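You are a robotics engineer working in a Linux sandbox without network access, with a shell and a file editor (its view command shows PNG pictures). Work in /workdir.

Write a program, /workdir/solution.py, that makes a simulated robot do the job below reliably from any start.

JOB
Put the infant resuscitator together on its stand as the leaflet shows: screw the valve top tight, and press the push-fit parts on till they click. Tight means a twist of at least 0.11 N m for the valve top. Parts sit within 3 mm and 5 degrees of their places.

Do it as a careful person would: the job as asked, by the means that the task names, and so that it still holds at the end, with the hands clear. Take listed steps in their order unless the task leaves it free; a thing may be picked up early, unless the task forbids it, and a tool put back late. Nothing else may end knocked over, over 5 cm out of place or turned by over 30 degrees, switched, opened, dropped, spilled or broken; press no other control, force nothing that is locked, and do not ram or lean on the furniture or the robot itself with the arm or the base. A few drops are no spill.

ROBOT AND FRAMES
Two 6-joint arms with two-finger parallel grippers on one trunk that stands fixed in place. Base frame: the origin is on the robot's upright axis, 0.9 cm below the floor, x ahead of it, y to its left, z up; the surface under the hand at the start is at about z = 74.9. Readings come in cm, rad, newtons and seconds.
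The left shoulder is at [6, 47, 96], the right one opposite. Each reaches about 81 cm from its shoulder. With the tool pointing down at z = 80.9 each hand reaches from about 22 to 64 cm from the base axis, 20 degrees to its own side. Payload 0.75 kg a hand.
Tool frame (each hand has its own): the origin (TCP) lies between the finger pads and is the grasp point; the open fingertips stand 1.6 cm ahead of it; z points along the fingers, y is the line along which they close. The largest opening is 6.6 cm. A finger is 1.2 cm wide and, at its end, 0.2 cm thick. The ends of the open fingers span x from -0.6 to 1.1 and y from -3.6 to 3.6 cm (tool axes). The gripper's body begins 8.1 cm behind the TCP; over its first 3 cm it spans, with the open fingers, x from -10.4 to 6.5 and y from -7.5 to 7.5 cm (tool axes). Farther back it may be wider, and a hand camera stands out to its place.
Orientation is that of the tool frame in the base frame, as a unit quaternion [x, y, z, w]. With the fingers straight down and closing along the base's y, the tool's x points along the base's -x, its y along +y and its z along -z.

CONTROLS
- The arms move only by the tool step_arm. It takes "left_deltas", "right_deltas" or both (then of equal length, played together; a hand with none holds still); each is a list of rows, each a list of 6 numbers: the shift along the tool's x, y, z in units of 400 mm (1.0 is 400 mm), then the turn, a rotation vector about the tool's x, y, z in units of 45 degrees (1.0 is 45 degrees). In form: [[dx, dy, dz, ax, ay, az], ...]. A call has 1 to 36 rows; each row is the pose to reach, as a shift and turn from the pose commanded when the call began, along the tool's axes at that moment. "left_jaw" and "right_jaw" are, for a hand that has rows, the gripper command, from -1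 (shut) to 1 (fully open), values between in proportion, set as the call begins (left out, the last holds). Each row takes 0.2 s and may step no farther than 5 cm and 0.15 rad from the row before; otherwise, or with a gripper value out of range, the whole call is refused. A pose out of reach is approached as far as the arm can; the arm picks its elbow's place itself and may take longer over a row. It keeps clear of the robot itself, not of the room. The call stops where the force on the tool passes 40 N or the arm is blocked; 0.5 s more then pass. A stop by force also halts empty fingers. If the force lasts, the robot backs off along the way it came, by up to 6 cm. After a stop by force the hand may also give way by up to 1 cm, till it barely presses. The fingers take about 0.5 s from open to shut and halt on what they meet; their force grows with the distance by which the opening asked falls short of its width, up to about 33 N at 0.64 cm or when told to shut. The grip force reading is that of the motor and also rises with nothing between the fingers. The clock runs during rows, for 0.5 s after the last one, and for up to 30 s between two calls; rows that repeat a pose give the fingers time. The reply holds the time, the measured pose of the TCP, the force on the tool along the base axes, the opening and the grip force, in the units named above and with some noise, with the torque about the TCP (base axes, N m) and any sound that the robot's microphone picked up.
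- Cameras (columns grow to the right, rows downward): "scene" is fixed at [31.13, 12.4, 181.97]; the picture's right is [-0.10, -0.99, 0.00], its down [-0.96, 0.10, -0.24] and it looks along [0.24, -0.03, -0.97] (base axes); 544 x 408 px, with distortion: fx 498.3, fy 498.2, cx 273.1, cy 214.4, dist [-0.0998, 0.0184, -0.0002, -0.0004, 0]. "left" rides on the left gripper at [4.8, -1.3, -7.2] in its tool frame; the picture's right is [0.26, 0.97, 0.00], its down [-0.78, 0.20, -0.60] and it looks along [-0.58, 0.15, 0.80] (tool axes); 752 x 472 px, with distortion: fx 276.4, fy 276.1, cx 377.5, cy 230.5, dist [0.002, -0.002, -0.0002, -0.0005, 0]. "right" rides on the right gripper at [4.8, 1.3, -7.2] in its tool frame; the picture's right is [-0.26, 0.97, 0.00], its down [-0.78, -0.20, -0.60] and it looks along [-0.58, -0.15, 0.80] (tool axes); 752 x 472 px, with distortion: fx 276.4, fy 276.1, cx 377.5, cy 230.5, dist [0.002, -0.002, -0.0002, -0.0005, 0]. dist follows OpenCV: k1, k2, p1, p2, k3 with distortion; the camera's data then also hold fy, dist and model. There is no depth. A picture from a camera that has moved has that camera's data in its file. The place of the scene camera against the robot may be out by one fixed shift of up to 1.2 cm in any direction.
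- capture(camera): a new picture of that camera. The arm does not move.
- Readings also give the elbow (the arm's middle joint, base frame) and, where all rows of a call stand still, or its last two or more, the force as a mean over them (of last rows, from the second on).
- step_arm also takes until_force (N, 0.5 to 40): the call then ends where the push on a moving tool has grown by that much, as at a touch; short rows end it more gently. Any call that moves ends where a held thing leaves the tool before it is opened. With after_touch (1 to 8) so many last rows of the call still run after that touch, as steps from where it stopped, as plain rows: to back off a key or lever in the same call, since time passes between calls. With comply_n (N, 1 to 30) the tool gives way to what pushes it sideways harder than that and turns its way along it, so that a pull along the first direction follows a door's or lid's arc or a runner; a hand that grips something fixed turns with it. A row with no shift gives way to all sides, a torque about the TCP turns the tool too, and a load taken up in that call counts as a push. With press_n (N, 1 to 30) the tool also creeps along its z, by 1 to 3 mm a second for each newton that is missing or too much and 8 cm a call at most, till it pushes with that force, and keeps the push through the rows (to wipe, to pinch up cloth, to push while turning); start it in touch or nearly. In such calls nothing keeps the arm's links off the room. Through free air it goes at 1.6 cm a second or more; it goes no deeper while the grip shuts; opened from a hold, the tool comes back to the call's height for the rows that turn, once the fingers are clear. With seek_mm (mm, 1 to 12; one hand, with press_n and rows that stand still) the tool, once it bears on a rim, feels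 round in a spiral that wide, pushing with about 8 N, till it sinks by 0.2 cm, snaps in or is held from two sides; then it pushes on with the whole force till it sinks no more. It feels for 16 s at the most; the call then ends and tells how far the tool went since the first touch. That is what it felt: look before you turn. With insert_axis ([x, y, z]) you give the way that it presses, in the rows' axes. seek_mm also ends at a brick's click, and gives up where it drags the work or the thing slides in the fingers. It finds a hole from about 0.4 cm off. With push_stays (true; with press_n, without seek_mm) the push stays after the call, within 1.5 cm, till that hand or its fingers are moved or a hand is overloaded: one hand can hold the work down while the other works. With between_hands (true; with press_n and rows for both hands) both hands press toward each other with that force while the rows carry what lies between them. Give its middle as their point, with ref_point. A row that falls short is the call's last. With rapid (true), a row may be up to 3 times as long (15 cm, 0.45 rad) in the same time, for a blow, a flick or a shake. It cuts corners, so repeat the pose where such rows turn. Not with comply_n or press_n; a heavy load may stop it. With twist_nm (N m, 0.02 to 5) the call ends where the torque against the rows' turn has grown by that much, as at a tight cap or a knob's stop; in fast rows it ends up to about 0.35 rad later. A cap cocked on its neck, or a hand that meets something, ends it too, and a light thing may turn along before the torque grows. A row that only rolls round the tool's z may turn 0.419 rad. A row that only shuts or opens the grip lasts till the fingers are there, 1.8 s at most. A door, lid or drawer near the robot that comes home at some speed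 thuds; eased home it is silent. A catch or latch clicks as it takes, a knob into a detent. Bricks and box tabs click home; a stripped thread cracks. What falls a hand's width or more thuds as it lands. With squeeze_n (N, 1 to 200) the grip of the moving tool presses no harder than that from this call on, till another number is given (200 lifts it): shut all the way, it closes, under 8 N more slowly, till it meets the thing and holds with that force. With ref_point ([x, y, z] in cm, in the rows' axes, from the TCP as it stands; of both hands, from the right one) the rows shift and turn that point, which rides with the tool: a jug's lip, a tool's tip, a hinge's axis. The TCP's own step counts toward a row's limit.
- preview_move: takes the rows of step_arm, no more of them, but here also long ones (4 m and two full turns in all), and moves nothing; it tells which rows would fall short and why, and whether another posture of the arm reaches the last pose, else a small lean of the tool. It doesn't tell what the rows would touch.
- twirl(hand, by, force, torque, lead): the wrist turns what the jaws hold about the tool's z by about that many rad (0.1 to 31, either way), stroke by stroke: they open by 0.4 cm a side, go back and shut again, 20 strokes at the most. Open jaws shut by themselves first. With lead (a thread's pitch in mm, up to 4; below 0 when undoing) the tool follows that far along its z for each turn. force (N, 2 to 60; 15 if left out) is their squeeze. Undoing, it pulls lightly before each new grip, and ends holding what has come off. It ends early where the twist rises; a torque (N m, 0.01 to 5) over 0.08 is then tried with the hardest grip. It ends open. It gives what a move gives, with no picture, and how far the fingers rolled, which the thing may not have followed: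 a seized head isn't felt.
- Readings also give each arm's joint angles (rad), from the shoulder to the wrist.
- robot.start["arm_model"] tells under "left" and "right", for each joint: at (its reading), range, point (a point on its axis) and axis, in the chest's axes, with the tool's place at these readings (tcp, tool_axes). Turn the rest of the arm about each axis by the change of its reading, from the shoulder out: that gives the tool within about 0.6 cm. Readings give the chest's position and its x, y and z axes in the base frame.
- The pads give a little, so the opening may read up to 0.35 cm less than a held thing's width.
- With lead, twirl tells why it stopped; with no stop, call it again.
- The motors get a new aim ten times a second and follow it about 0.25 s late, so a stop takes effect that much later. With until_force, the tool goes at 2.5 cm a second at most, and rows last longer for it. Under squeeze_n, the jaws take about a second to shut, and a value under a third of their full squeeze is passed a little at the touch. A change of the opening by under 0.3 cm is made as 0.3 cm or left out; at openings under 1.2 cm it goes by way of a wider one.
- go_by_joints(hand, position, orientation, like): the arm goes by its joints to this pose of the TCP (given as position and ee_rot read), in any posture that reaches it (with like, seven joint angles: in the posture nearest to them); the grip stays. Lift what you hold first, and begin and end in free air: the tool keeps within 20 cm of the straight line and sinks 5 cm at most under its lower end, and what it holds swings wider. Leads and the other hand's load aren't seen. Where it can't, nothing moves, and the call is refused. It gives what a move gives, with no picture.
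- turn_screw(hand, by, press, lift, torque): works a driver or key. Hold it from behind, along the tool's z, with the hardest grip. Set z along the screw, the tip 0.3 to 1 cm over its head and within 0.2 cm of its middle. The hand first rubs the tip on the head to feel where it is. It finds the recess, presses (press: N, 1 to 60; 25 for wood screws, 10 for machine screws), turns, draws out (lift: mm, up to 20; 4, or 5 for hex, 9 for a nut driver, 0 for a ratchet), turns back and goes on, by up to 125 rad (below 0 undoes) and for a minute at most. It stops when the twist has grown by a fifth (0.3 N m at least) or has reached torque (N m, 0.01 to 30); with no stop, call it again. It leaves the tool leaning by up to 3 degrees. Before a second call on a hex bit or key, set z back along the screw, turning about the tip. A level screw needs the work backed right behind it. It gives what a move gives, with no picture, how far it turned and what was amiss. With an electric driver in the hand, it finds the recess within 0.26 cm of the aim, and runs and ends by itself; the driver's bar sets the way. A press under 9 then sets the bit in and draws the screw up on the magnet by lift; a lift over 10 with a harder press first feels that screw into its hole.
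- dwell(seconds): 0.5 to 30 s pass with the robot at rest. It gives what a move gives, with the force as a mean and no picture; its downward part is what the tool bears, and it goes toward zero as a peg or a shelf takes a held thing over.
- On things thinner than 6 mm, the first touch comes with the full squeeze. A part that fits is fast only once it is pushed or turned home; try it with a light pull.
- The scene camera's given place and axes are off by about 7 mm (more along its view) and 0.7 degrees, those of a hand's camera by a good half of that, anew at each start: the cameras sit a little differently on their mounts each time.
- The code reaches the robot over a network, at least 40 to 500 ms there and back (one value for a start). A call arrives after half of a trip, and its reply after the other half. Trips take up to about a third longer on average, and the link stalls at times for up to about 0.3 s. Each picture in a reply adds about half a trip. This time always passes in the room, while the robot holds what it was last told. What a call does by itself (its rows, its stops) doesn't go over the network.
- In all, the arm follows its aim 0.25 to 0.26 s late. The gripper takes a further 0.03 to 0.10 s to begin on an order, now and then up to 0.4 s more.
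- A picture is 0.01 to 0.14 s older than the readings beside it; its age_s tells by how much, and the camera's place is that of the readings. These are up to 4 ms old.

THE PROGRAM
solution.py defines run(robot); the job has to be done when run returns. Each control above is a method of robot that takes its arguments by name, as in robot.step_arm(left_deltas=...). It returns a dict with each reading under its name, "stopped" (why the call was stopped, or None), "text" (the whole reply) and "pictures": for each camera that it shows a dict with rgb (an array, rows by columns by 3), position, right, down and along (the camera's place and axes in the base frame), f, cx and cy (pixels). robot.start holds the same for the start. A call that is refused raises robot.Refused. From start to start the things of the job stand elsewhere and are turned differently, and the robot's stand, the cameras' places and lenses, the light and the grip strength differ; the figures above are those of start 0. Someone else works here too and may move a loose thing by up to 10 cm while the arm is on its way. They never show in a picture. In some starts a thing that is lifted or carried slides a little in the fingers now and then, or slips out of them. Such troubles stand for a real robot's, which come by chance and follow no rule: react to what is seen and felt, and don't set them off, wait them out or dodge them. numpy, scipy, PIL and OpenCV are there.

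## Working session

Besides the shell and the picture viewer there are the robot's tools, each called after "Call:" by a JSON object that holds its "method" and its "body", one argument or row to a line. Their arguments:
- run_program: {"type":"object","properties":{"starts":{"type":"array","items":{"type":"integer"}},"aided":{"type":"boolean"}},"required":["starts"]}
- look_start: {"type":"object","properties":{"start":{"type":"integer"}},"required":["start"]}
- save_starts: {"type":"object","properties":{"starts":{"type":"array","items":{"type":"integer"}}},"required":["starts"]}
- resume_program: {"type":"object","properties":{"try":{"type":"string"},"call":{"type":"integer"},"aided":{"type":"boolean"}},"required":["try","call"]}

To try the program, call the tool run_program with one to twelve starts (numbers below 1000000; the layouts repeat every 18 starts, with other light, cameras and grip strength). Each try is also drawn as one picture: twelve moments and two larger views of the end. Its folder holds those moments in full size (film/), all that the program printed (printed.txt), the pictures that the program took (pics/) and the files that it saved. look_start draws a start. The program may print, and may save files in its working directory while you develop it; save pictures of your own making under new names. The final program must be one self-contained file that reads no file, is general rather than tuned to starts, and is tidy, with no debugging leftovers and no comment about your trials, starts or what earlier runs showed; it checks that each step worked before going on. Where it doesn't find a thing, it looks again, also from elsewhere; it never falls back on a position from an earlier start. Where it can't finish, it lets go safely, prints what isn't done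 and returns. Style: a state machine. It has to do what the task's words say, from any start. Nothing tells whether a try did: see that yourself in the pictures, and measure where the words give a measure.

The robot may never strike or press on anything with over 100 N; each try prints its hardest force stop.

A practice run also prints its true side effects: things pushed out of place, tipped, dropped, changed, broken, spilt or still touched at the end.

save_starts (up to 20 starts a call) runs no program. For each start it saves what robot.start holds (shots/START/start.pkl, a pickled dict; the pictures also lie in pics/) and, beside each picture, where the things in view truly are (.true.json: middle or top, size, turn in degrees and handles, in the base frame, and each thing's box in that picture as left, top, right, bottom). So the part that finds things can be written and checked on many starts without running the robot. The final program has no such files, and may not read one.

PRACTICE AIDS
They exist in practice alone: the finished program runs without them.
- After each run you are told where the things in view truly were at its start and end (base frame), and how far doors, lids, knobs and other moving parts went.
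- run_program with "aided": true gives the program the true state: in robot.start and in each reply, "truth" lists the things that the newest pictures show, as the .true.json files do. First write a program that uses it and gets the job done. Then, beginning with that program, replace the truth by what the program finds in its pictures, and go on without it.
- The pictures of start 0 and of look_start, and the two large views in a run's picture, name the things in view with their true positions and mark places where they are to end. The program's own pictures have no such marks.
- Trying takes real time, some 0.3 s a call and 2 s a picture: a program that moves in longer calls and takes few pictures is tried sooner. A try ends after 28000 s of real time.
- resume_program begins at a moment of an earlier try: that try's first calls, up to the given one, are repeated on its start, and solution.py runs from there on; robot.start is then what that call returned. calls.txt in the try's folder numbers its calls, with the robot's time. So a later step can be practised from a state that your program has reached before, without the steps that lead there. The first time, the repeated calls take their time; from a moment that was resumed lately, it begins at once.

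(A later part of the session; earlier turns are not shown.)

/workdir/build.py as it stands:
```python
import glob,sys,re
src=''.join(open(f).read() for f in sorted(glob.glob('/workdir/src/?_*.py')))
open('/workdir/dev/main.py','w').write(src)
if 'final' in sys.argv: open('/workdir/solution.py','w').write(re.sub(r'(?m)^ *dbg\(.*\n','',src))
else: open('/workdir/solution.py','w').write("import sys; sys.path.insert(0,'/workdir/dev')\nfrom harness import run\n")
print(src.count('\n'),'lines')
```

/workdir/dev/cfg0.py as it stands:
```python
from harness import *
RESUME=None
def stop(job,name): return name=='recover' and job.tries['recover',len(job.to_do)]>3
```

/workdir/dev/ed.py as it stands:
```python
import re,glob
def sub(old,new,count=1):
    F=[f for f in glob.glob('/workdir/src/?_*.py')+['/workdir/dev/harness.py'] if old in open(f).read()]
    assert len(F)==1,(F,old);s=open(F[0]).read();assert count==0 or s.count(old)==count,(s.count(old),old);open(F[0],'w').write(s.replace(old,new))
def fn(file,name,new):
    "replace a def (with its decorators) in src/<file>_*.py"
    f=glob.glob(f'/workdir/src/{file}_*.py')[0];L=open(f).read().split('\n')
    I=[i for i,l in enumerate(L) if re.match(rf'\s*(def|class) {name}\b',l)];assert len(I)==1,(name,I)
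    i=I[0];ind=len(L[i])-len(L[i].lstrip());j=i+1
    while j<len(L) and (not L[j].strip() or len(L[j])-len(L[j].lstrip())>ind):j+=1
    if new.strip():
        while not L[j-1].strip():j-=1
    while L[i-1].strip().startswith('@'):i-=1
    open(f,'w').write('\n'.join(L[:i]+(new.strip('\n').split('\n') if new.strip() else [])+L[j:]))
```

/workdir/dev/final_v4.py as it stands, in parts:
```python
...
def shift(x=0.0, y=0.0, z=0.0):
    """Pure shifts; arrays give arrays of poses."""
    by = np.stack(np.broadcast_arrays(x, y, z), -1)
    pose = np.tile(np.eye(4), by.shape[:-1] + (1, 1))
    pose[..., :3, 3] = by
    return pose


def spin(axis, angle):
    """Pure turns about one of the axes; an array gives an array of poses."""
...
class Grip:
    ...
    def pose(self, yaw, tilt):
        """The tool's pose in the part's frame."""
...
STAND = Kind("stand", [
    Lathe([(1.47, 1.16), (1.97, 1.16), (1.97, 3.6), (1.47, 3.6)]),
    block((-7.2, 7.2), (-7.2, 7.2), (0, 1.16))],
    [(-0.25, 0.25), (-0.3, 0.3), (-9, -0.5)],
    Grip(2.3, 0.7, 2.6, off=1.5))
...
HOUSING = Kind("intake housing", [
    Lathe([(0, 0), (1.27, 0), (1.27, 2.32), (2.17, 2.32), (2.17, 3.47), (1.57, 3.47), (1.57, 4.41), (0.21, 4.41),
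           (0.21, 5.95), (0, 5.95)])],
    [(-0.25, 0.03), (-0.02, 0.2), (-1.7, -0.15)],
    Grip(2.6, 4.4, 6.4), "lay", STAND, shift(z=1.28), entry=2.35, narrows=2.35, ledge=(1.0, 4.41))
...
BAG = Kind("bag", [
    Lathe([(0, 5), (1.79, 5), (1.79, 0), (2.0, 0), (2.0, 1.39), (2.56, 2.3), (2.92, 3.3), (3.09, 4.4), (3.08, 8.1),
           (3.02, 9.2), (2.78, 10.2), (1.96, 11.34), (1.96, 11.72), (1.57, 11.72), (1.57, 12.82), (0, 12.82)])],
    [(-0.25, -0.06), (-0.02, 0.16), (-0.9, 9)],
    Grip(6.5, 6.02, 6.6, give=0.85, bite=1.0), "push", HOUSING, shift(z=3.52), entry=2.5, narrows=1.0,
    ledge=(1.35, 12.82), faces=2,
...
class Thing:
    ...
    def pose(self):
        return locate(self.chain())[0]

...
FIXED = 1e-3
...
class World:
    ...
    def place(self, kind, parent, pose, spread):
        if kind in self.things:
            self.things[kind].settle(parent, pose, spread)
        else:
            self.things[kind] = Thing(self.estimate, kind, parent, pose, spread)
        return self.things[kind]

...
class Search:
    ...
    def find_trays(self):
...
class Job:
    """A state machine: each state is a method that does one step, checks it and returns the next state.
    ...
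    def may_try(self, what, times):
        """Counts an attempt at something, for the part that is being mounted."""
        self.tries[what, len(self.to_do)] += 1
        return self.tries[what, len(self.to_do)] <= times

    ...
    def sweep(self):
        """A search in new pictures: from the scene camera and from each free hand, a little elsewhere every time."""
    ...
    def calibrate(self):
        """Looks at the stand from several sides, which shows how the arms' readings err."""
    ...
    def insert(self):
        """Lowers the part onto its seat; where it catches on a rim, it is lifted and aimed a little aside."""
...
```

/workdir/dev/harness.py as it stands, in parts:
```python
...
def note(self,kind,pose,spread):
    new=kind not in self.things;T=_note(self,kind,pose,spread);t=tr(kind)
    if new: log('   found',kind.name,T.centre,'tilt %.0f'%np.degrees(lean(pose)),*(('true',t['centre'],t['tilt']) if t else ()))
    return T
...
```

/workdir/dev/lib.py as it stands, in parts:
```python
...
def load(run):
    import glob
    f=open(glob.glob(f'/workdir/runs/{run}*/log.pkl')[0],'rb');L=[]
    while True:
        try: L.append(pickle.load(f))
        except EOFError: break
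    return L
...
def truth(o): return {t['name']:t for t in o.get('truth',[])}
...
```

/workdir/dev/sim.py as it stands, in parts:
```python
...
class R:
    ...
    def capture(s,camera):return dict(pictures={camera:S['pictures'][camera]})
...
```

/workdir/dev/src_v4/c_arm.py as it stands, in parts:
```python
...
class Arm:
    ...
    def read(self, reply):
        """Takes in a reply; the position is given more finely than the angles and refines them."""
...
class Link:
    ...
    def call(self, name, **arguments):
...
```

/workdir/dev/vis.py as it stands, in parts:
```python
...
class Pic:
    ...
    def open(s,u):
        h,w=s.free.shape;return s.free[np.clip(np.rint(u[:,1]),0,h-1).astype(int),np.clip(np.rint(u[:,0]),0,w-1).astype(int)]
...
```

```bash
cd /workdir; cat > dev/cfg_247.py <<'E'
"dev only: goes on from the end of unaided try 053_247 with a fresh Job"
from harness import *
import harness
RESUME=None
def stop(job,name): return job.kind is BAG or (name=='recover' and job.tries['recover',len(job.to_do)]>7)
class Fresh:
    def __init__(s,r):
        s._r=r;s.Refused=r.Refused
        st=pickle.load(open('/workdir/shots/247/start.pkl','rb'))
        pics={c:r.capture(camera=c)['pictures'][c] for c in ('scene','left','right')}
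        s.start={**st,**r.start,'pictures':pics,'time_s':0}
    def __getattr__(s,n):return getattr(s._r,n)
_survey=Job.survey
def survey(self):
    _survey(self);w=self.world;self.to_do.pop(0)
    S=self.sweep();S.find_trays()
    w.note(STAND,shift(45.3,-8.1,w.table.pose[2,3])@spin(Z,np.radians(-45)),1.0)
    w.place(HOUSING,w.things[STAND],HOUSING.seat,[.1,.1,.05,.01,.01,FIXED])
    self.calibrate();self.tries['make sure',9]=3
    return self.search
Job.survey=survey
E
cp dev/cfg_247.py dev/cfg.py; python build.py; cat > solution.py <<'E'
import sys; sys.path.insert(0,'/workdir/dev')
import harness, cfg
def run(robot): harness.run(cfg.Fresh(robot))
E
python -c "import solution"
```

```text
2579 lines
```

Call:
{"method": "resume_program", "body": {
  "try": "053_start247",
  "call": 368,
  "aided": true
}}

```text
start 247: the program ran to its end; ended at 1591 s after 182 calls; force stops 0; side effects: none; picture: runs/055_start247/film.png
truly, at the start (base frame, cm): resuscitator stand middle [57.3, -2.2, 75.0], turned -50.0 degrees; intake housing middle [48.6, 29.6, 77.0], turned 83.0 degrees; intake disc middle [66.4, 23.6, 73.8], turned -14.0 degrees; lip valve middle [56.8, -20.3, 74.5], turned 113.0 degrees; membrane ring middle [53.7, -39.0, 74.6], turned 156.0 degrees; resuscitator bag middle [58.4, 34.0, 77.1], turned 125.0 degrees; valve body middle [49.1, 16.4, 76.0], turned -39.0 degrees; valve top middle [45.5, -33.2, 76.5], turned -96.0 degrees; exhaust diverter middle [58.9, -29.1, 74.9], turned 87.0 degrees; face mask middle [55.2, -48.0, 75.2], turned -144.0 degrees; pressure limiter middle [51.3, -25.3, 75.1], turned -124.0 degrees; valve parts tray middle [51.0, -33.7, 73.9], turned -96.0 degrees; bag parts tray middle [53.2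, 25.8, 73.9], turned -77.0 degrees
truly, at the end (base frame, cm): resuscitator stand middle [45.3, -8.1, 75.0], turned -45.0 degrees; intake housing middle [45.3, -8.1, 77.5], turned -21.0 degrees; intake disc middle [66.2, 14.2, 74.0], turned -136.0 degrees; lip valve middle [56.8, -20.3, 74.5], turned 113.0 degrees; membrane ring middle [53.7, -39.0, 74.6], turned 156.0 degrees; resuscitator bag middle [57.2, 33.1, 77.1], turned -145.0 degrees; valve body middle [49.1, 16.4, 76.0], turned -39.0 degrees; valve top middle [45.5, -33.2, 76.5], turned -96.0 degrees; exhaust diverter middle [58.9, -29.1, 74.9], turned 87.0 degrees; face mask middle [55.2, -48.0, 75.2], turned -144.0 degrees; pressure limiter middle [51.3, -25.3, 75.1], turned -124.0 degrees; valve parts tray middle [51.0, -33.7, 73.9], turned -96.0 degrees; bag parts tray middle [53.2, 25.8, 73.9], turned -77.0 degrees
survey: OpenCV(4.12.0) /io/opencv/modules/imgproc/src/imgwarp.cpp:1703: error: (-215:Assertion failed) !_map1.empty() in function 'remap'

search: the stand is not to be found
search: the stand is not to be found
search: the stand is not to be found
search: the stand is not to be found
search: the stand is not to be found
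search: the stand is not to be found
search: the stand is not to be found
```

```bash
cd /workdir; head -30 runs/055_start247/log.txt; sed -n 1,75p src/g_search.py; grep -n "remap" -B6 -A4 src/*.py
```

```text
0 STATE survey intake housing t 0 cpu 0
2 PRINT survey: OpenCV(4.12.0) /io/opencv/modules/imgproc/src/imgwarp.cpp:1703: error: (-215:Assertion failed) !_map1.empty() in function 'remap'

2 STATE recover intake housing t 1169 cpu 0
6 STATE search intake housing t 1182 cpu 0
29    found tray [ 60.5 -75.   74.4] tilt 0
29    see right tray q 0.30 sh 0.63 d 58 moved [0. 0. 0.] tilt 0.0
29    see right tray q 0.39 sh 1.00 d 58 moved [0. 0. 0.] tilt 0.0
29    see right tray q 0.34 sh 1.00 d 59 moved [0. 0. 0.] tilt 0.0
29    see right tray q 0.01 sh 0.37 d 60 moved [0. 0. 0.] tilt 0.0
29    see right tray q 0.29 sh 1.00 d 68 moved [0. 0. 0.] tilt 0.0
29    see scene tray q 0.00 sh 0.47 d 141 moved [0. 0. 0.] tilt 0.0
29    see left tray q 0.01 sh 0.43 d 139 moved [0. 0. 0.] tilt 0.0
29    found tray [66.5 56.5 74.4] tilt 0
29    see left tray q 0.18 sh 0.75 d 54 moved [0. 0. 0.] tilt 0.0
29    see left tray q 0.19 sh 0.53 d 62 moved [0. 0. 0.] tilt 0.0
29    see left tray q 0.24 sh 1.00 d 63 moved [0. 0. 0.] tilt 0.0
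29    see scene tray q 0.00 sh 0.70 d 125 moved [0. 0. 0.] tilt 0.0
29    see left tray q 0.27 sh 1.00 d 67 moved [0. 0. 0.] tilt 0.0
29    see left tray q 0.25 sh 0.85 d 71 moved [0. 0. 0.] tilt 0.0
29    see right tray q 0.01 sh 0.66 d 111 moved [0. 0. 0.] tilt 0.0
29    dbg guess socket 0.37 [51.53 36.43 76.38] 0.0
29 PRINT search: the stand is not to be found
29 STATE recover intake housing t 1231 cpu 9
31 STATE search intake housing t 1241 cpu 9
54    found tray [ 62.5 -75.   74.4] tilt 0
54    see right tray q 0.31 sh 0.68 d 56 moved [0. 0. 0.] tilt 0.0
54    see right tray q 0.40 sh 1.00 d 61 moved [0. 0. 0.] tilt 0.0
54    see right tray q 0.35 sh 1.00 d 62 moved [0. 0. 0.] tilt 0.0
54    see right tray q 0.02 sh 0.36 d 63 moved [0. 0. 0.] tilt 0.0


# ---------------------------------------------------------------------------------------------
# Searching the table
# ---------------------------------------------------------------------------------------------

CELL = 0.5
GROUND = np.stack(np.meshgrid(np.arange(15, 90, CELL), np.arange(-75, 75, CELL), 0, indexing="ij"), -1)[:, :, 0]
Guess = collections.namedtuple("Guess", "quality kind pose centre")


def square(reach, step):
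    """A level grid of points round the origin."""
    return np.stack(np.meshgrid(*[np.arange(-reach, reach + step / 2, step)] * 2, 0), -1)[:, :, 0]


def peak(layer):
    return np.unravel_index(layer.argmax(), layer.shape)


class Search:
    """Looks for things anywhere on the table, in several pictures at once, and notes them in the world."""

    def __init__(self, world, pictures):
        self.world, self.pictures = world, pictures

    def overhead(self, layer_of):
        """A map of the table: the mean of what layer_of makes of each picture, where nothing is in the way."""
        total, count = 0.0, 0.01
        ground = GROUND + (self.world.floor(GROUND)[..., None] + 1) * UP
        for picture in self.pictures:
            points = put(inv(picture.pose), ground)
            shown = picture.shows(points[::2, ::2], self.world.screens(picture)).astype(np.float32)
            scale = picture.f / np.maximum(points[..., 2], 5)
            weight = cv2.erode(cv2.resize(shown, None, fx=2, fy=2), None) * scale
            total, count = total + weight * layer_of(picture, picture.pixels(points), scale), count + weight
        return total / count

    def support(self, lines, poses, slack):
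        """For each pose, how well the pictures show edges within about slack pixels of these lines on it."""
        points = np.vstack([strew(a, b, 3.5) for a, b in lines])
        farther = np.vstack([strew(a, b, 3.5) + 0.1 * unit(b - a) for a, b in lines])
        total, count = np.zeros(len(poses)), np.full(len(poses), 1.0 * len(points))
        for picture in self.pictures:
            maps = np.array([blurred(layer, slack) for layer in picture.edges_by_direction()])
            free = cv2.erode(blurred(picture.rgb.max(2), 4), np.ones((9, 9))) > 60
            for some in np.array_split(np.arange(len(poses)), len(poses) // 500 + 1):
                seen = inv(picture.pose) @ poses[some]
                at, on = (picture.pixels(each @ seen[:, :3, :3].swapaxes(1, 2) + seen[:, None, :3, 3])
                          for each in (points, farther))
                x, y = np.moveaxis(np.rint(at.clip(0, picture.size - 1)).astype(int), -1, 0)
                shown = picture.inside(at) & free[y, x]
                total[some] += (maps[direction((on - at)[..., ::-1] * [1, -1]), y, x] * shown).sum(1) / 255
                count[some] += shown.sum(1)
        return total / count

    def place_lines(self, lines, xs, ys):
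        """The pose on the table, roughly facing the robot, at which these lines are best borne out."""
        x, y, yaw = grid(xs, ys, np.arange(-0.7, 0.71, 0.05))
        poses = self.world.table.pose @ shift(x, y) @ spin(Z, yaw)
        x, y, yaw = grid(*[np.linspace(-1, 1, 5)] * 3)
        likely = self.support(lines, poses, 4).argsort()[-50:]
        poses = np.concatenate(poses[likely, None] @ shift(x, y) @ spin(Z, yaw / 40))
        return poses[self.support(lines, poses, 1.5).argmax()]

    def find_edge(self):
        self.world.edge = self.place_lines(np.array([[(0, -60, 0), (0, 60, 0)]]), np.arange(12, 46), 0)

    def find_leaflet(self):
        self.world.forget(LEAFLET)
        foot, top = LEAFLET.solids[0].corners[:4].reshape(2, 2, 3)
        lines = [*zip(foot, top), *(foot + share * (top - foot) for share in LEAFLET_RULES)]
        self.world.note(LEAFLET, self.place_lines(lines, np.arange(56, 101, 2), np.arange(-60, 61, 2)), 1.0)

    def find_trays(self):
src/e_vision.py-19-
src/e_vision.py-20-def blurred(layer, width):
src/e_vision.py-21-    return cv2.GaussianBlur(layer, (0, 0), width)
src/e_vision.py-22-
src/e_vision.py-23-
src/e_vision.py-24-def sample(layer, pixels):
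src/e_vision.py:25:    return cv2.remap(layer, pixels.astype(np.float32), None, cv2.INTER_LINEAR)
src/e_vision.py-26-
src/e_vision.py-27-
src/e_vision.py-28-def tint(rgb):
src/e_vision.py-29-    """Colours as the logarithms of red over green, of blue over green and of the brightness."""
--
src/e_vision.py-74-        keep = self.inside(self.pixels(points))
src/e_vision.py-75-        for solids, eye in screens:
src/e_vision.py-76-            keep[keep] = visible(put(eye, points[keep]), eye[:3, 3], solids)
src/e_vision.py-77-        return keep
src/e_vision.py-78-
src/e_vision.py-79-    def colours(self, pixels):
src/e_vision.py:80:        return cv2.remap(self.rgb, pixels.astype(np.float32), None, cv2.INTER_CUBIC, borderMode=cv2.BORDER_REPLICATE)
src/e_vision.py-81-
src/e_vision.py-82-    def tints(self, pixels):
src/e_vision.py-83-        return tint(self.colours(pixels)) - self.white
src/e_vision.py-84-
```

```bash
cd /workdir/dev; python - <<'E'
import lib,pickle
L=lib.load('055_start247');s=L[0][3];st=pickle.load(open('/workdir/shots/247/start.pkl','rb'))
for h in('left','right'):print(h,s[h+'_joint angles'],st[h+'_joint angles'],s['pictures'][h]['position'])
for l in L[1:4]:print(l[0],l[1],[k for k in l[3] if 'joint' in k])
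E
```

```text
left [-0.019, -0.36, 0.0, 1.96, 0.077, 1.302, -0.035] [0.942, 0.464, 0.0, 1.225, 0.002, 1.468, 0.935] [ 29.35  45.27 111.92]
right [-0.003, -0.337, 0.0, 1.925, -0.021, 1.356, -0.045] [0.689, 0.051, 0.0, 1.67, 0.0, 1.433, 0.686] [ 29.39 -46.23 112.42]
1 go_by_joints ['left_joint angles', 'right_joint angles']
2 capture []
3 go_by_joints ['left_joint angles', 'right_joint angles']
```

```bash
cd /workdir; sed -n 18,75p src/c_arm.py; cd dev; python - <<'E'
import lib,pickle
L=lib.load('055_start247');s=L[0][3];st=pickle.load(open('/workdir/shots/247/start.pkl','rb'))
print(s['arm_model']['left']);print(st['arm_model']['left']);print([(k,s[k],st.get(k)) for k in s if 'chest' in k or 'position' in k])
E
```

```text
def finger_piece(cuts, gap, side, margin=0.0):
    corners = [(x, side * (y + gap / 2), z) for z, x0, x1, inner, outer0, outer1 in cuts
               for x, y in ((x0, inner), (x1, inner), (x0, outer0), (x1, outer1))]
    return Hull(corners, margin)


class Trouble(Exception):
    """A step did not work."""


class Hopeless(Trouble):
    """Trying again would not help."""


class Arm:
    """One arm: its geometry, its last readings and its motion.

    Joint angles are those of the right arm; the left one's are mirrored to match.  The motors are
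    aimed past the wanted angles by the lag that friction and weight were last seen to cause.
    """

    def __init__(self, link, side):
        self.link, self.side = link, side
        self.mirror = np.array([-1, 1, 1, -1, 1, -1]) if side == "left" else np.ones(6)
        model = link.reply["arm_model"][side]
        shoulder, elbow, wrist = np.array(model["point"])[[1, 3, 5]]
        self.shoulder = shoulder + link.reply["chest position"]
        self.upper, self.fore, self.hand = norm(elbow - shoulder), norm(wrist - elbow), norm(model["tcp"] - wrist)
        self.q = self.canonical(model["at"])
        self.crook = wrap(np.arctan2((elbow - shoulder) @ spin(Z, self.q[0])[:3, 0], (elbow - shoulder)[2]) - self.q[1])
        self.low, self.high = np.delete(model["range"], 2, 0).T + [[0.07], [-0.07]]
        self.low[2] = self.crook + 0.22
        self.aim, self.way, self.anchored = self.q.copy(), np.zeros(6), False
        self.trim, self.friction, self.urge = np.zeros(6), FRICTION.copy(), np.zeros(6)
        self.gap, self.grip_force, self.gripping = link.reply[side + "_finger_gap"], 0.0, False

    def canonical(self, angles):
        return np.delete(angles, 2) * self.mirror

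    def read(self, reply):
        """Takes in a reply; the position is given more finely than the angles and refines them."""
        q = self.canonical(reply[self.side + "_joint angles"])
        rates = self.rates(q)[:3]
        miss = reply[self.side + "_position"] - self.fk(q)[:3, 3]
        q += (rates.T @ np.linalg.solve(rates @ rates.T + 400 * np.eye(3), miss)).clip(-6e-4, 6e-4)
        self.q, self.way = q, (self.way + (q - self.q) / 0.002).clip(-1, 1)
        self.gap, self.grip_force = reply[self.side + "_finger_gap"], reply[self.side + "_grasp_force"]

    def links(self, q):
        """The frame after each joint, and the tool's."""
        q = np.moveaxis(q, -1, 0)
        return list(itertools.accumulate([
            shift(*self.shoulder) @ spin(Z, q[0]),
            spin(Y, q[1] + self.crook),
            shift(z=self.upper) @ spin(Y, q[2] - self.crook - np.pi / 2),
            shift(x=self.fore) @ spin(X, q[3]),
            spin(Y, q[4]),
            spin(X, q[5]),
{'at': [0.943, 0.46478, 0.00017, 1.22522, 0.00209, 1.46835, 0.93585], 'range': [[-3.05433, 3.05433], [-1.81514, 1.22173], [0.0, 0.0], [0.03491, 3.10669], [-3.05433, 3.05433], [-1.8326, 2.19911], [-3.05433, 3.05433]], 'point': [[6.0, 47.0, -4.8], [6.0, 47.0, 0.0], [6.0, 47.0, 0.0], [17.03, 31.81, 24.15], [28.69, 15.74, 21.77], [34.52, 7.7, 20.58], [34.4, 7.83, 10.1]], 'axis': [[0.0, 0.0, -1.0], [0.8093, 0.5874, 0.0], [0.0, 0.0, 0.0], [0.8093, 0.5874, 0.0], [-0.5832, 0.8035, 0.119], [0.8091, 0.5876, -0.0021], [0.0116, -0.0124, 0.9999]], 'slides': [False, False, False, False, False, False, False], 'tcp': [34.3, 7.95, 0.61], 'tool_axes': [[-0.9999, 0.006, 0.0109], [0.0061, 0.9999, 0.0123], [-0.0108, 0.0124, -0.9999]]}
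{'at': [0.943, 0.46478, 0.00017, 1.22522, 0.00209, 1.46835, 0.93585], 'range': [[-3.05433, 3.05433], [-1.81514, 1.22173], [0.0, 0.0], [0.03491, 3.10669], [-3.05433, 3.05433], [-1.8326, 2.19911], [-3.05433, 3.05433]], 'point': [[6.0, 47.0, -4.8], [6.0, 47.0, 0.0], [6.0, 47.0, 0.0], [17.03, 31.81, 24.15], [28.69, 15.74, 21.77], [34.52, 7.7, 20.58], [34.4, 7.83, 10.1]], 'axis': [[0.0, 0.0, -1.0], [0.8093, 0.5874, 0.0], [0.0, 0.0, 0.0], [0.8093, 0.5874, 0.0], [-0.5832, 0.8035, 0.119], [0.8091, 0.5876, -0.0021], [0.0116, -0.0124, 0.9999]], 'slides': [False, False, False, False, False, False, False], 'tcp': [34.3, 7.95, 0.61], 'tool_axes': [[-0.9999, 0.006, 0.0109], [0.0061, 0.9999, 0.0123], [-0.0108, 0.0124, -0.9999]]}
[('left_position', [35.78, 46.08, 105.96], [34.3, 7.95, 96.61]), ('right_position', [35.6, -47.5, 106.18], [34.46, -23.57, 101.23]), ('chest position', [0.0, -0.01, 96.01], [0.0, -0.01, 96.01]), ('chest axes', [[1.0, 0.0, 0.0], [0.0, 1.0, 0.0], [0.0, 0.0, 1.0]], [[1.0, -0.0003, 0.0], [0.0003, 1.0, 0.0], [0.0, 0.0, 1.0]])]
```

```bash
cd /workdir; python - <<'E'
s=open('dev/cfg_247.py').read()
s=s.replace("""        pics={c:r.capture(camera=c)['pictures'][c] for c in ('scene','left','right')}
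        s.start={**st,**r.start,'pictures':pics,'time_s':0}
""","""        s.start=dict(st,time_s=0)
""").replace("    _survey(self);w=","    self.link.call('dwell',seconds=0.5);_survey(self);w=")
open('dev/cfg_247.py','w').write(s)
E
cp dev/cfg_247.py dev/cfg.py; grep -n "def truth" -A10 dev/lib.py; python -c "
import solution,pickle,lib
print(lib.truth(pickle.load(open('/workdir/shots/247/start.pkl','rb'))))"; grep -n "def anchor" -A16 src/c_arm.py
```

```text
93:def truth(o): return {t['name']:t for t in o.get('truth',[])}
94-def camR(p): return Rot.from_matrix(np.array([p['right'],p['down'],p['along']]).T).as_matrix()
95-def proj(p,X,R=None,c=None):
96-    R=camR(p) if R is None else R;c=p['position'] if c is None else c
97-    Y=(np.asarray(X,float)-c)@R;x=Y[...,0]/Y[...,2];y=Y[...,1]/Y[...,2];k1,k2,p1,p2,k3=p['dist'];r2=x*x+y*y;g=1+k1*r2+k2*r2*r2
98-    return np.stack([p['f']*(x*g+2*p1*x*y+p2*(r2+2*x*x))+p['cx'],p['fy']*(y*g+p1*(r2+2*y*y)+2*p2*x*y)+p['cy']],-1)
99-def crop(im,c,h,size):
100-    s=size/(2*h);M=np.array([[s,0,size/2-c[0]*s],[0,s,size/2-c[1]*s]]);return cv2.warpAffine(im,M,(size,size),flags=cv2.INTER_CUBIC),M
101-def sheet(ims,n,name):
102-    ims=list(ims)
103-    while len(ims)%n: ims.append(ims[0]*0)
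{}
102:    def anchor(self):
103-        """Makes the pose that rows count from a known one, by going to where the tool is, unless that is refused."""
104-        self.trim, self.urge, self.anchored = np.zeros(6), np.zeros(6), False
105-        aim = self.q + self.sag(self.q)
106-        pose = self.fk(aim)
107-        with contextlib.suppress(Trouble):
108-            self.link.call("go_by_joints", hand=self.side, position=pose[:3, 3].tolist(),
109-                           orientation=Rotation.from_matrix(pose[:3, :3]).as_quat().tolist(),
110-                           like=np.insert(aim * self.mirror, 2, 0).tolist())
111-            self.aim, self.anchored = aim, True
112-
113-    def drive(self, aims, jaw=None, **options):
114-        """Aims the motors at each of these joint angles in turn; returns why it was stopped, if it was."""
115-        if jaw is not None:
116-            self.gripping = jaw == 0
117-            options[self.side + "_jaw"] = float(np.clip(2 * jaw / OPEN - 1, -1, 1))
118-        steps = []
```

Call:
{"method": "resume_program", "body": {
  "try": "053_start247",
  "call": 368,
  "aided": true
}}

```text
start 247: the program ran to its end; ended at 1773 s after 225 calls; force stops 0; side effects: none; picture: runs/056_start247/film.png
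truly, at the start (base frame, cm): resuscitator stand middle [57.3, -2.2, 75.0], turned -50.0 degrees; intake housing middle [48.6, 29.6, 77.0], turned 83.0 degrees; intake disc middle [66.4, 23.6, 73.8], turned -14.0 degrees; lip valve middle [56.8, -20.3, 74.5], turned 113.0 degrees; membrane ring middle [53.7, -39.0, 74.6], turned 156.0 degrees; resuscitator bag middle [58.4, 34.0, 77.1], turned 125.0 degrees; valve body middle [49.1, 16.4, 76.0], turned -39.0 degrees; valve top middle [45.5, -33.2, 76.5], turned -96.0 degrees; exhaust diverter middle [58.9, -29.1, 74.9], turned 87.0 degrees; face mask middle [55.2, -48.0, 75.2], turned -144.0 degrees; pressure limiter middle [51.3, -25.3, 75.1], turned -124.0 degrees; valve parts tray middle [51.0, -33.7, 73.9], turned -96.0 degrees; bag parts tray middle [53.2, 25.8, 73.9], turned -77.0 degrees
truly, at the end (base frame, cm): resuscitator stand middle [45.3, -8.1, 75.0], turned -45.0 degrees; intake housing middle [45.3, -8.1, 77.5], turned -22.0 degrees; intake disc middle [45.3, -8.0, 79.6], turned 2.0 degrees; lip valve middle [56.8, -20.3, 74.5], turned 113.0 degrees; membrane ring middle [53.7, -39.0, 74.6], turned 156.0 degrees; resuscitator bag middle [56.9, 32.3, 77.1], turned -150.0 degrees; valve body middle [47.4, 16.5, 76.0], turned -45.0 degrees; valve top middle [45.5, -33.2, 76.5], turned -96.0 degrees; exhaust diverter middle [58.9, -29.1, 74.9], turned 87.0 degrees; face mask middle [55.2, -48.0, 75.2], turned -144.0 degrees; pressure limiter middle [51.3, -25.3, 75.1], turned -124.0 degrees; valve parts tray middle [51.0, -33.7, 73.9], turned -96.0 degrees; bag parts tray middle [52.3, 25.4, 73.9], turned -82.0 degrees; resuscitator leaflet middle [78.7, -30.4, 86.5], turned -101.0 degrees
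pick: the intake disc did not come along
```

```bash
cd /workdir; cp dev/final_v4.py solution.py; grep "STATE\|PRINT\|nudge\|dbg hold\|dbg pd\|!!\|CHECK" runs/056_start247/log.txt | cut -c1-200; awk '/STATE nudge/,/STATE carry/' runs/056_start247/log.txt | grep "line\|jaw\|disc" | cut -c1-210 | head -60
```

```text
0 STATE survey intake housing t 0 cpu 0
47 STATE search intake disc t 1289 cpu 6
70 STATE approach intake disc t 1339 cpu 49
73 STATE pick intake disc t 1379 cpu 50
73 STATE nudge intake disc t 1379 cpu 50
73    dbg nudge left 25.88 [240.    -0.    34.38] [1.95 2.43 2.98 3.53 4.07]
82 STATE approach intake disc t 1403 cpu 51
84   !! MOVED intake disc [66.2, 14.2, 74.0] [66.1, 12.8, 74.0] 128
84   !! MOVED resuscitator bag [57.2, 33.1, 77.1] [57.5, 31.5, 77.1] 90
84   !! MOVED valve body [49.1, 16.4, 76.0] [47.5, 16.0, 76.0] 0
84   !! MOVED bag parts tray [53.2, 25.8, 73.9] [52.7, 24.7, 73.9] 0
84 STATE approach intake disc t 1406 cpu 51
86 STATE pick intake disc t 1410 cpu 52
86    dbg hold left 22.06 -95.0 0.39 [-0.62  1.1   0.96  0.8   0.54 -1.74]
113 PRINT pick: the intake disc did not come along
113 STATE recover intake disc t 1468 cpu 52
119   !! MOVED intake disc [66.1, 12.8, 74.0] [67.1, 13.4, 74.0] 128
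120 STATE approach intake disc t 1501 cpu 53
120 STATE search intake disc t 1501 cpu 53
143 STATE approach intake disc t 1552 cpu 94
146 STATE pick intake disc t 1593 cpu 95
146    dbg hold left 20.34 -90.0 0.07 [-0.59  1.14  0.85  0.56  0.59 -0.97]
156 STATE carry intake disc t 1615 cpu 95
156 STATE put_down intake disc t 1615 cpu 95
156    dbg pd 40.36 -50.0 min 40.36
162 STATE approach intake disc t 1642 cpu 96
164   !! MOVED intake disc [67.1, 13.9, 78.1] [49.4, 26.8, 74.6] 0
164 STATE pick intake disc t 1650 cpu 97
164    dbg hold left 1.3 35.0 0.0 [-0.62  0.61  1.92  1.19  0.5  -1.93]
177 STATE carry intake disc t 1686 cpu 98
181 STATE align intake disc t 1711 cpu 99
188 STATE insert intake disc t 1716 cpu 100
220 STATE release intake disc t 1762 cpu 102
223 STATE check intake disc t 1772 cpu 102
225    dbg CHECK intake disc True False [0.05 0.02 0.05] 0.04 -0.0 intake disc [45.3, -8.0, 79.6] yaw 2 tilt 0
225 STATE approach bag t 1772 cpu 102
73 STATE nudge intake disc t 1379 cpu 50
75    see left intake disc q 0.69 sh 1.00 d 13 moved [ 0.02 -0.01  0.01] err [0.44 0.75 0.47] tilt 129.4/128
76    line left miss [0.09 0.02 0.21] q [-0.41  1.06  0.9  -0.08  0.59  0.13] dq [ 0.4 -4.9  5.3  1.5 -7.2 -1.2] lean 34
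77    see left intake disc q 0.75 sh 1.00 d 11 moved [0.01 0.03 0.02] err [0.44 0.78 0.49] tilt 129.4/128
78    line left miss [-0.01  0.03  0.14] q [-0.42  1.09  0.89 -0.07  0.56  0.12] dq [-1.2 -6.8 11.   8.5 -9.3 -8.6] lean 34
79    line left miss [0.03 0.01 0.04] q [-0.42  1.1   0.88 -0.07  0.56  0.12] dq [-1.2 -2.   4.2  8.7 -5.9 -8.8] lean 34
81    line left miss [1.05 1.8  0.25] q [-0.48  1.08  0.92  0.03  0.54 -0.03] dq [30.5 -4.2  1.7 -1.1 -2.1 12.2] lean 34
82    line left miss [-0.73 -0.14 -1.4 ] q [-0.49  1.    0.93  0.02  0.64 -0.02] dq [-5.5 17.1  1.7 -7.2 13.4  9.2] lean 35
82 STATE approach intake disc t 1403 cpu 51
84   !! MOVED intake disc [66.2, 14.2, 74.0] [66.1, 12.8, 74.0] 128
84    see left intake disc q 0.70 sh 1.00 d 18 moved [0.71 0.85 0.01] err [-0.24  0.42  0.5 ] tilt 129.4/128
84 STATE approach intake disc t 1406 cpu 51
86    see left intake disc q 0.78 sh 1.00 d 18 moved [ 0.32  0.11 -0.02] err [0.08 0.53 0.47] tilt 129.4/128
86 STATE pick intake disc t 1410 cpu 52
88    see left intake disc q 0.69 sh 1.00 d 12 moved [ 0.05  0.06 -0.07] err [0.14 0.59 0.41] tilt 129.4/128
89    line left miss [ 0.12 -0.02  0.16] q [-0.62  1.05  1.01  0.8   0.56 -1.75] dq [ 0.5  1.8 -9.6 -7.8  6.6  5.6] lean 44
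90    see left intake disc q 0.63 sh 1.00 d 11 moved [0.02 0.02 0.03] err [0.16 0.61 0.44] tilt 129.4/128
92    line left miss [ 0.02 -0.63  0.28] q [-0.63  1.11  0.93  0.8   0.56 -1.75] dq [ -7.6   5.1 -16.6  -1.    2.9   4.6] lean 44
97    line left miss [-0.24 -0.75  0.16] q [-0.64  1.11  0.93  0.8   0.56 -1.75] dq [-11.1   2.5 -10.1  -4.4   3.8   8.4] lean 44
102    line left miss [-0.12 -0.53  0.19] q [-0.64  1.11  0.94  0.8   0.56 -1.75] dq [-8.1  1.3 -7.1  2.6  2.4  6.4] lean 44
107    line left miss [ 0.09 -0.17  0.17] q [-0.63  1.11  0.94  0.8   0.56 -1.75] dq [-1.7  1.4 -6.3  2.5  0.5  8.4] lean 44
110    line left miss [ 0.02 -0.07  0.12] q [-0.63  1.11  0.94  0.81  0.57 -1.75] dq [-2.9  1.4 -5.5  6.4  8.   1.3] lean 44
111    jaw left (0, 6) gap 0.0 force 1.2
112    jaw left (0,) gap 0.0 force 0.8
113    line left miss [ 0.37  1.63 -0.64] q [-0.56  0.95  1.12  0.79  0.54 -1.72] dq [24.7  1.7 13.8 -1.9 -4.5  2.4] lean 44
113 PRINT pick: the intake disc did not come along
113 STATE recover intake disc t 1468 cpu 52
119   !! MOVED intake disc [66.1, 12.8, 74.0] [67.1, 13.4, 74.0] 128
120 STATE approach intake disc t 1501 cpu 53
120 STATE search intake disc t 1501 cpu 53
143    dbg guess intake disc 0.44 [67.14 13.69 74.11] 0.0
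143    dbg guess intake disc 0.59 [66.99 13.99 74.27] 129.47
143    found intake disc [66.99 13.99 74.27] tilt 129 true [67.1, 13.4, 74.0] 128
143    see left intake disc q 0.77 sh 1.00 d 49 moved [ 0.04 -0.07  0.01] err [-0.09  0.52  0.26] tilt 129.5/128
143    see left intake disc q 0.67 sh 1.00 d 51 moved [0.01 0.   0.01] err [-0.08  0.52  0.27] tilt 129.5/128
143    see left intake disc q 0.81 sh 1.00 d 54 moved [ 0.01 -0.02 -0.05] err [-0.07  0.5   0.21] tilt 129.5/128
143    see scene intake disc q 0.77 sh 1.00 d 114 moved [ 0.05  0.   -0.02] err [-0.02  0.5   0.2 ] tilt 129.5/128
143    see left intake disc q 0.78 sh 1.00 d 62 moved [ 0.01 -0.   -0.03] err [-0.02  0.5   0.17] tilt 129.5/128
143    see right intake disc q 0.76 sh 1.00 d 70 moved [ 0.01 -0.   -0.03] err [-0.    0.5   0.14] tilt 129.5/128
143 STATE approach intake disc t 1552 cpu 94
146    see left intake disc q 0.78 sh 1.00 d 21 moved [0.31 0.1  0.01] err [0.31 0.6  0.15] tilt 129.5/128
146 STATE pick intake disc t 1593 cpu 95
148    see left intake disc q 0.62 sh 1.00 d 12 moved [-0.06  0.03  0.05] err [0.25 0.63 0.2 ] tilt 129.4/128
149    line left miss [-0.06 -0.06 -0.05] q [-0.59  1.1   0.88  0.55  0.61 -0.97] dq [-0.3 -2.3  7.3  1.2 -8.3 -3.1] lean 40
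150    see left intake disc q 0.66 sh 1.00 d 11 moved [-0.05  0.    0.05] err [0.2  0.63 0.25] tilt 129.4/128
151    line left miss [ 0.07 -0.13 -0.  ] q [-0.59  1.14  0.84  0.58  0.6  -0.99] dq [-0.5  3.  -4.1  0.7 -4.5  3.6] lean 40
153    jaw left (0, 6) gap 1.11 force 12.2
154    jaw left (0,) gap 1.07 force 28.8
155    line left miss [-0.2   0.19 -1.  ] q [-0.59  1.06  0.88  0.53  0.67 -0.94] dq [ -0.8  16.8  -5.1   3.2   7.4 -12.2] lean 40
156    see left intake disc q 0.69 sh 0.36 d 10 moved [0.01 0.01 0.08] err [0.01 0.63 0.21] tilt 128.9/127
156 STATE carry intake disc t 1615 cpu 95
```

```bash
cd /workdir; python - <<'E'
import sys; sys.path.insert(0,'dev')
from ed import sub
sub('self.may_try("nudge", 5)','self.may_try("nudge", 3)')
E
cp dev/cfg0.py dev/cfg.py; python build.py final; (cd dev; OMP_NUM_THREADS=1 OPENBLAS_NUM_THREADS=1 timeout 540 python sim.py 'range(18)' '[0]' 2>&1 | tail -16); python /tmp/lint.py; awk 'length>120' solution.py; grep -n "truth\|open(\|dbg\|pickle" solution.py; cp solution.py dev/final_v5.py; rm -rf dev/src_v5; cp -r src dev/src_v5; diff dev/final_v4.py solution.py; sed -n 1,30p solution.py
```

```text
2579 lines
(0, 0) [41.  5.] way(0.8, 0):hold_body p:rter
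(1, 0) [35. -9.] p:body
(3, 0) [38. -3.] p:body way(0.8, 0):hold_body
(4, 0) [39. -4.] p:iter
(6, 0) [44. -8.] p:body
(7, 0) [38.  3.] way(0.8, 0):hold_body p:iter
(8, 0) [40.  5.] way(0.8, 0):hold_body
(9, 0) [39. -4.] way(0.8, 0):hold_body
(10, 0) [37.  2.] way(0.8, 0):hold_body way(0.8, 15):approach
(12, 0) [38.  2.] way(0.8, 0):approach p:rter
(14, 0) [38.  3.] way(0.8, 15):approach
(17, 0) [40. -4.] way(0.8, 0):carry p:body way(0.8, 15):hold_body
cpu 28.24603505799999
unused local carry {'effects'}
undefined set()
unused global []
unused attr set()
357c357,358
<     Grip(0.45, 1.18, 3.6, give=0.73), "lay", HOUSING, shift(z=4.5), entry=1.5, narrows=1.5, ledge=(1.05, 0.16))
---
>     Grip(0.45, 1.18, 3.6, give=0.73), "lay", HOUSING, shift(z=4.5), entry=1.5, narrows=1.5, ledge=(1.05, 0.16),
>     spares=(Grip(0.3, 1.18, 2.3, give=0.73),))
1150,1151c1151,1152
<     def footprints(self, hand):
<         """Points of the table that are taken up by the trays' sides and all things but what this hand holds."""
---
>     def footprints(self, part):
>         """Points of the table that are taken up by the trays' sides and all things but this part."""
1153c1154
<                           for thing in self.everything if thing.parent is not hand])
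---
>                           for thing in self.everything if thing is not part])
1155,1156c1156,1161
<     def free_spots(self, hand, room):
<         """Places to set something down with that much room round it, the handiest first."""
---
>     def elbow_room(self, part, spots):
>         """How much room there would be round a part's middle at these places."""
>         return np.minimum(cKDTree(self.footprints(part)).query(spots[..., :2])[0], self.inland(spots) - 4)
> 
>     def free_spots(self, hand, part):
>         """Places to set a part down, the handiest first."""
1159c1164
<         free = np.minimum(cKDTree(self.footprints(hand)).query(spots[:, :2])[0], self.inland(spots) - 4)
---
>         cramped = (part.kind.size + 3 - self.elbow_room(part, spots)).clip(0)
1162c1167
<                 + 10 * (room - free).clip(0) - 10 * (spots[:, 2] - self.table.pose[2, 3]))
---
>                 + 10 * cramped - 10 * (spots[:, 2] - self.table.pose[2, 3]))
1775a1781
> NUDGE = 3.0                     # how far a part is slid at a time
1786c1792,1793
<     For each part:      (sight_side_arm >) approach (> search) > pick > carry (> put_down, hand_over) > align > insert,
---
>     For each part:      (sight_side_arm >) approach (> search) > pick (> nudge) > carry (> put_down, hand_over)
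>                         > align > insert,
2140a2148,2149
>             if part.parent is self.world.table and not self.may_try("make sure", 3):
>                 return self.nudge
2151c2160
<         against = self.world.footprints(hand)
---
>         against = self.world.footprints(part)
2159a2169,2193
>     def nudge(self):
>         """Slides a part that the fingers cannot get round a little way, to a freer or nearer place."""
>         hand, kind, part = self.hand, self.kind, self.part
>         spot, opening = np.r_[part.centre[:2], self.world.floor(part.centre) + 0.7], kind.size / 2
>         bearing, run_up, yaw, tilt = grid(YAWS[::2], (1.2, 2.5), np.arange(-0.9, 1, 0.3), np.arange(0, 1.1, 0.1))
>         ways = spin(Z, bearing)[:, :3, 0]
>         rear = (ways @ (put(part.pose, kind.skin) - spot).T).min(1)
>         tools = pointing(azimuth(spot - hand.arm.shoulder) + yaw, tilt) @ shift(*-TIP)
>         starts, ends = (shift(*(spot + ways * far[:, None]).T) @ tools for far in (rear - run_up, rear + NUDGE))
>         q, cost = Space(hand).from_above(starts, opening, 5)
>         cost += Space(hand, [part]).from_above(ends, opening, 5)[1]
>         places = spot + np.multiply.outer(np.linspace(0, NUDGE, 5), ways)
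>         room = self.world.elbow_room(part, places)
>         awkward = (kind.size + 4 - room).clip(0) + 0.3 * norm(places - hand.arm.shoulder, axis=-1)
>         better = (awkward[-1] < awkward[0]) & (room.min(0) > np.minimum(room[0], kind.size) - 0.2)
>         cost += np.where(better, awkward[-1], np.inf)
>         best = cost.argmin()
>         if np.isinf(cost[best]) or not self.may_try("nudge", 3):
>             raise Trouble(f"the {kind.name} can be neither taken nor slid where it is")
>         self.reach(hand, part, inv(part.pose) @ starts[best], q[best], opening)
>         hand.line(ends[best], 0.1)
>         hand.line(raised(hand.pose, 5))
>         self.world.note(kind, shift(*NUDGE * ways[best]) @ part.pose, 1.0)
>         return self.approach
> 
2185c2219
<         spots = self.world.free_spots(hand, kind.size + 3)[:6]
---
>         spots = self.world.free_spots(hand, part)[:6]
"""Puts the infant resuscitator together on its stand.

Lengths are in cm, angles in rad.  A pose is a 4 x 4 matrix; a small change of a pose is six numbers,
a shift and then a rotation vector.  The state machine is the class Job at the end of the file.
"""
import collections
import contextlib
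import functools
import itertools
from dataclasses import dataclass

import cv2
import numpy as np
from scipy.optimize import linear_sum_assignment
from scipy.spatial import ConvexHull, cKDTree
from scipy.spatial.transform import Rotation


# ---------------------------------------------------------------------------------------------
# Geometry
# ---------------------------------------------------------------------------------------------

X, Y, Z = 0, 1, 2
UP = np.array([0.0, 0.0, 1.0])
norm = np.linalg.norm


def unit(v):
    v = np.asarray(v, float)
    return v / np.maximum(norm(v, axis=-1, keepdims=True), 1e-12)
```

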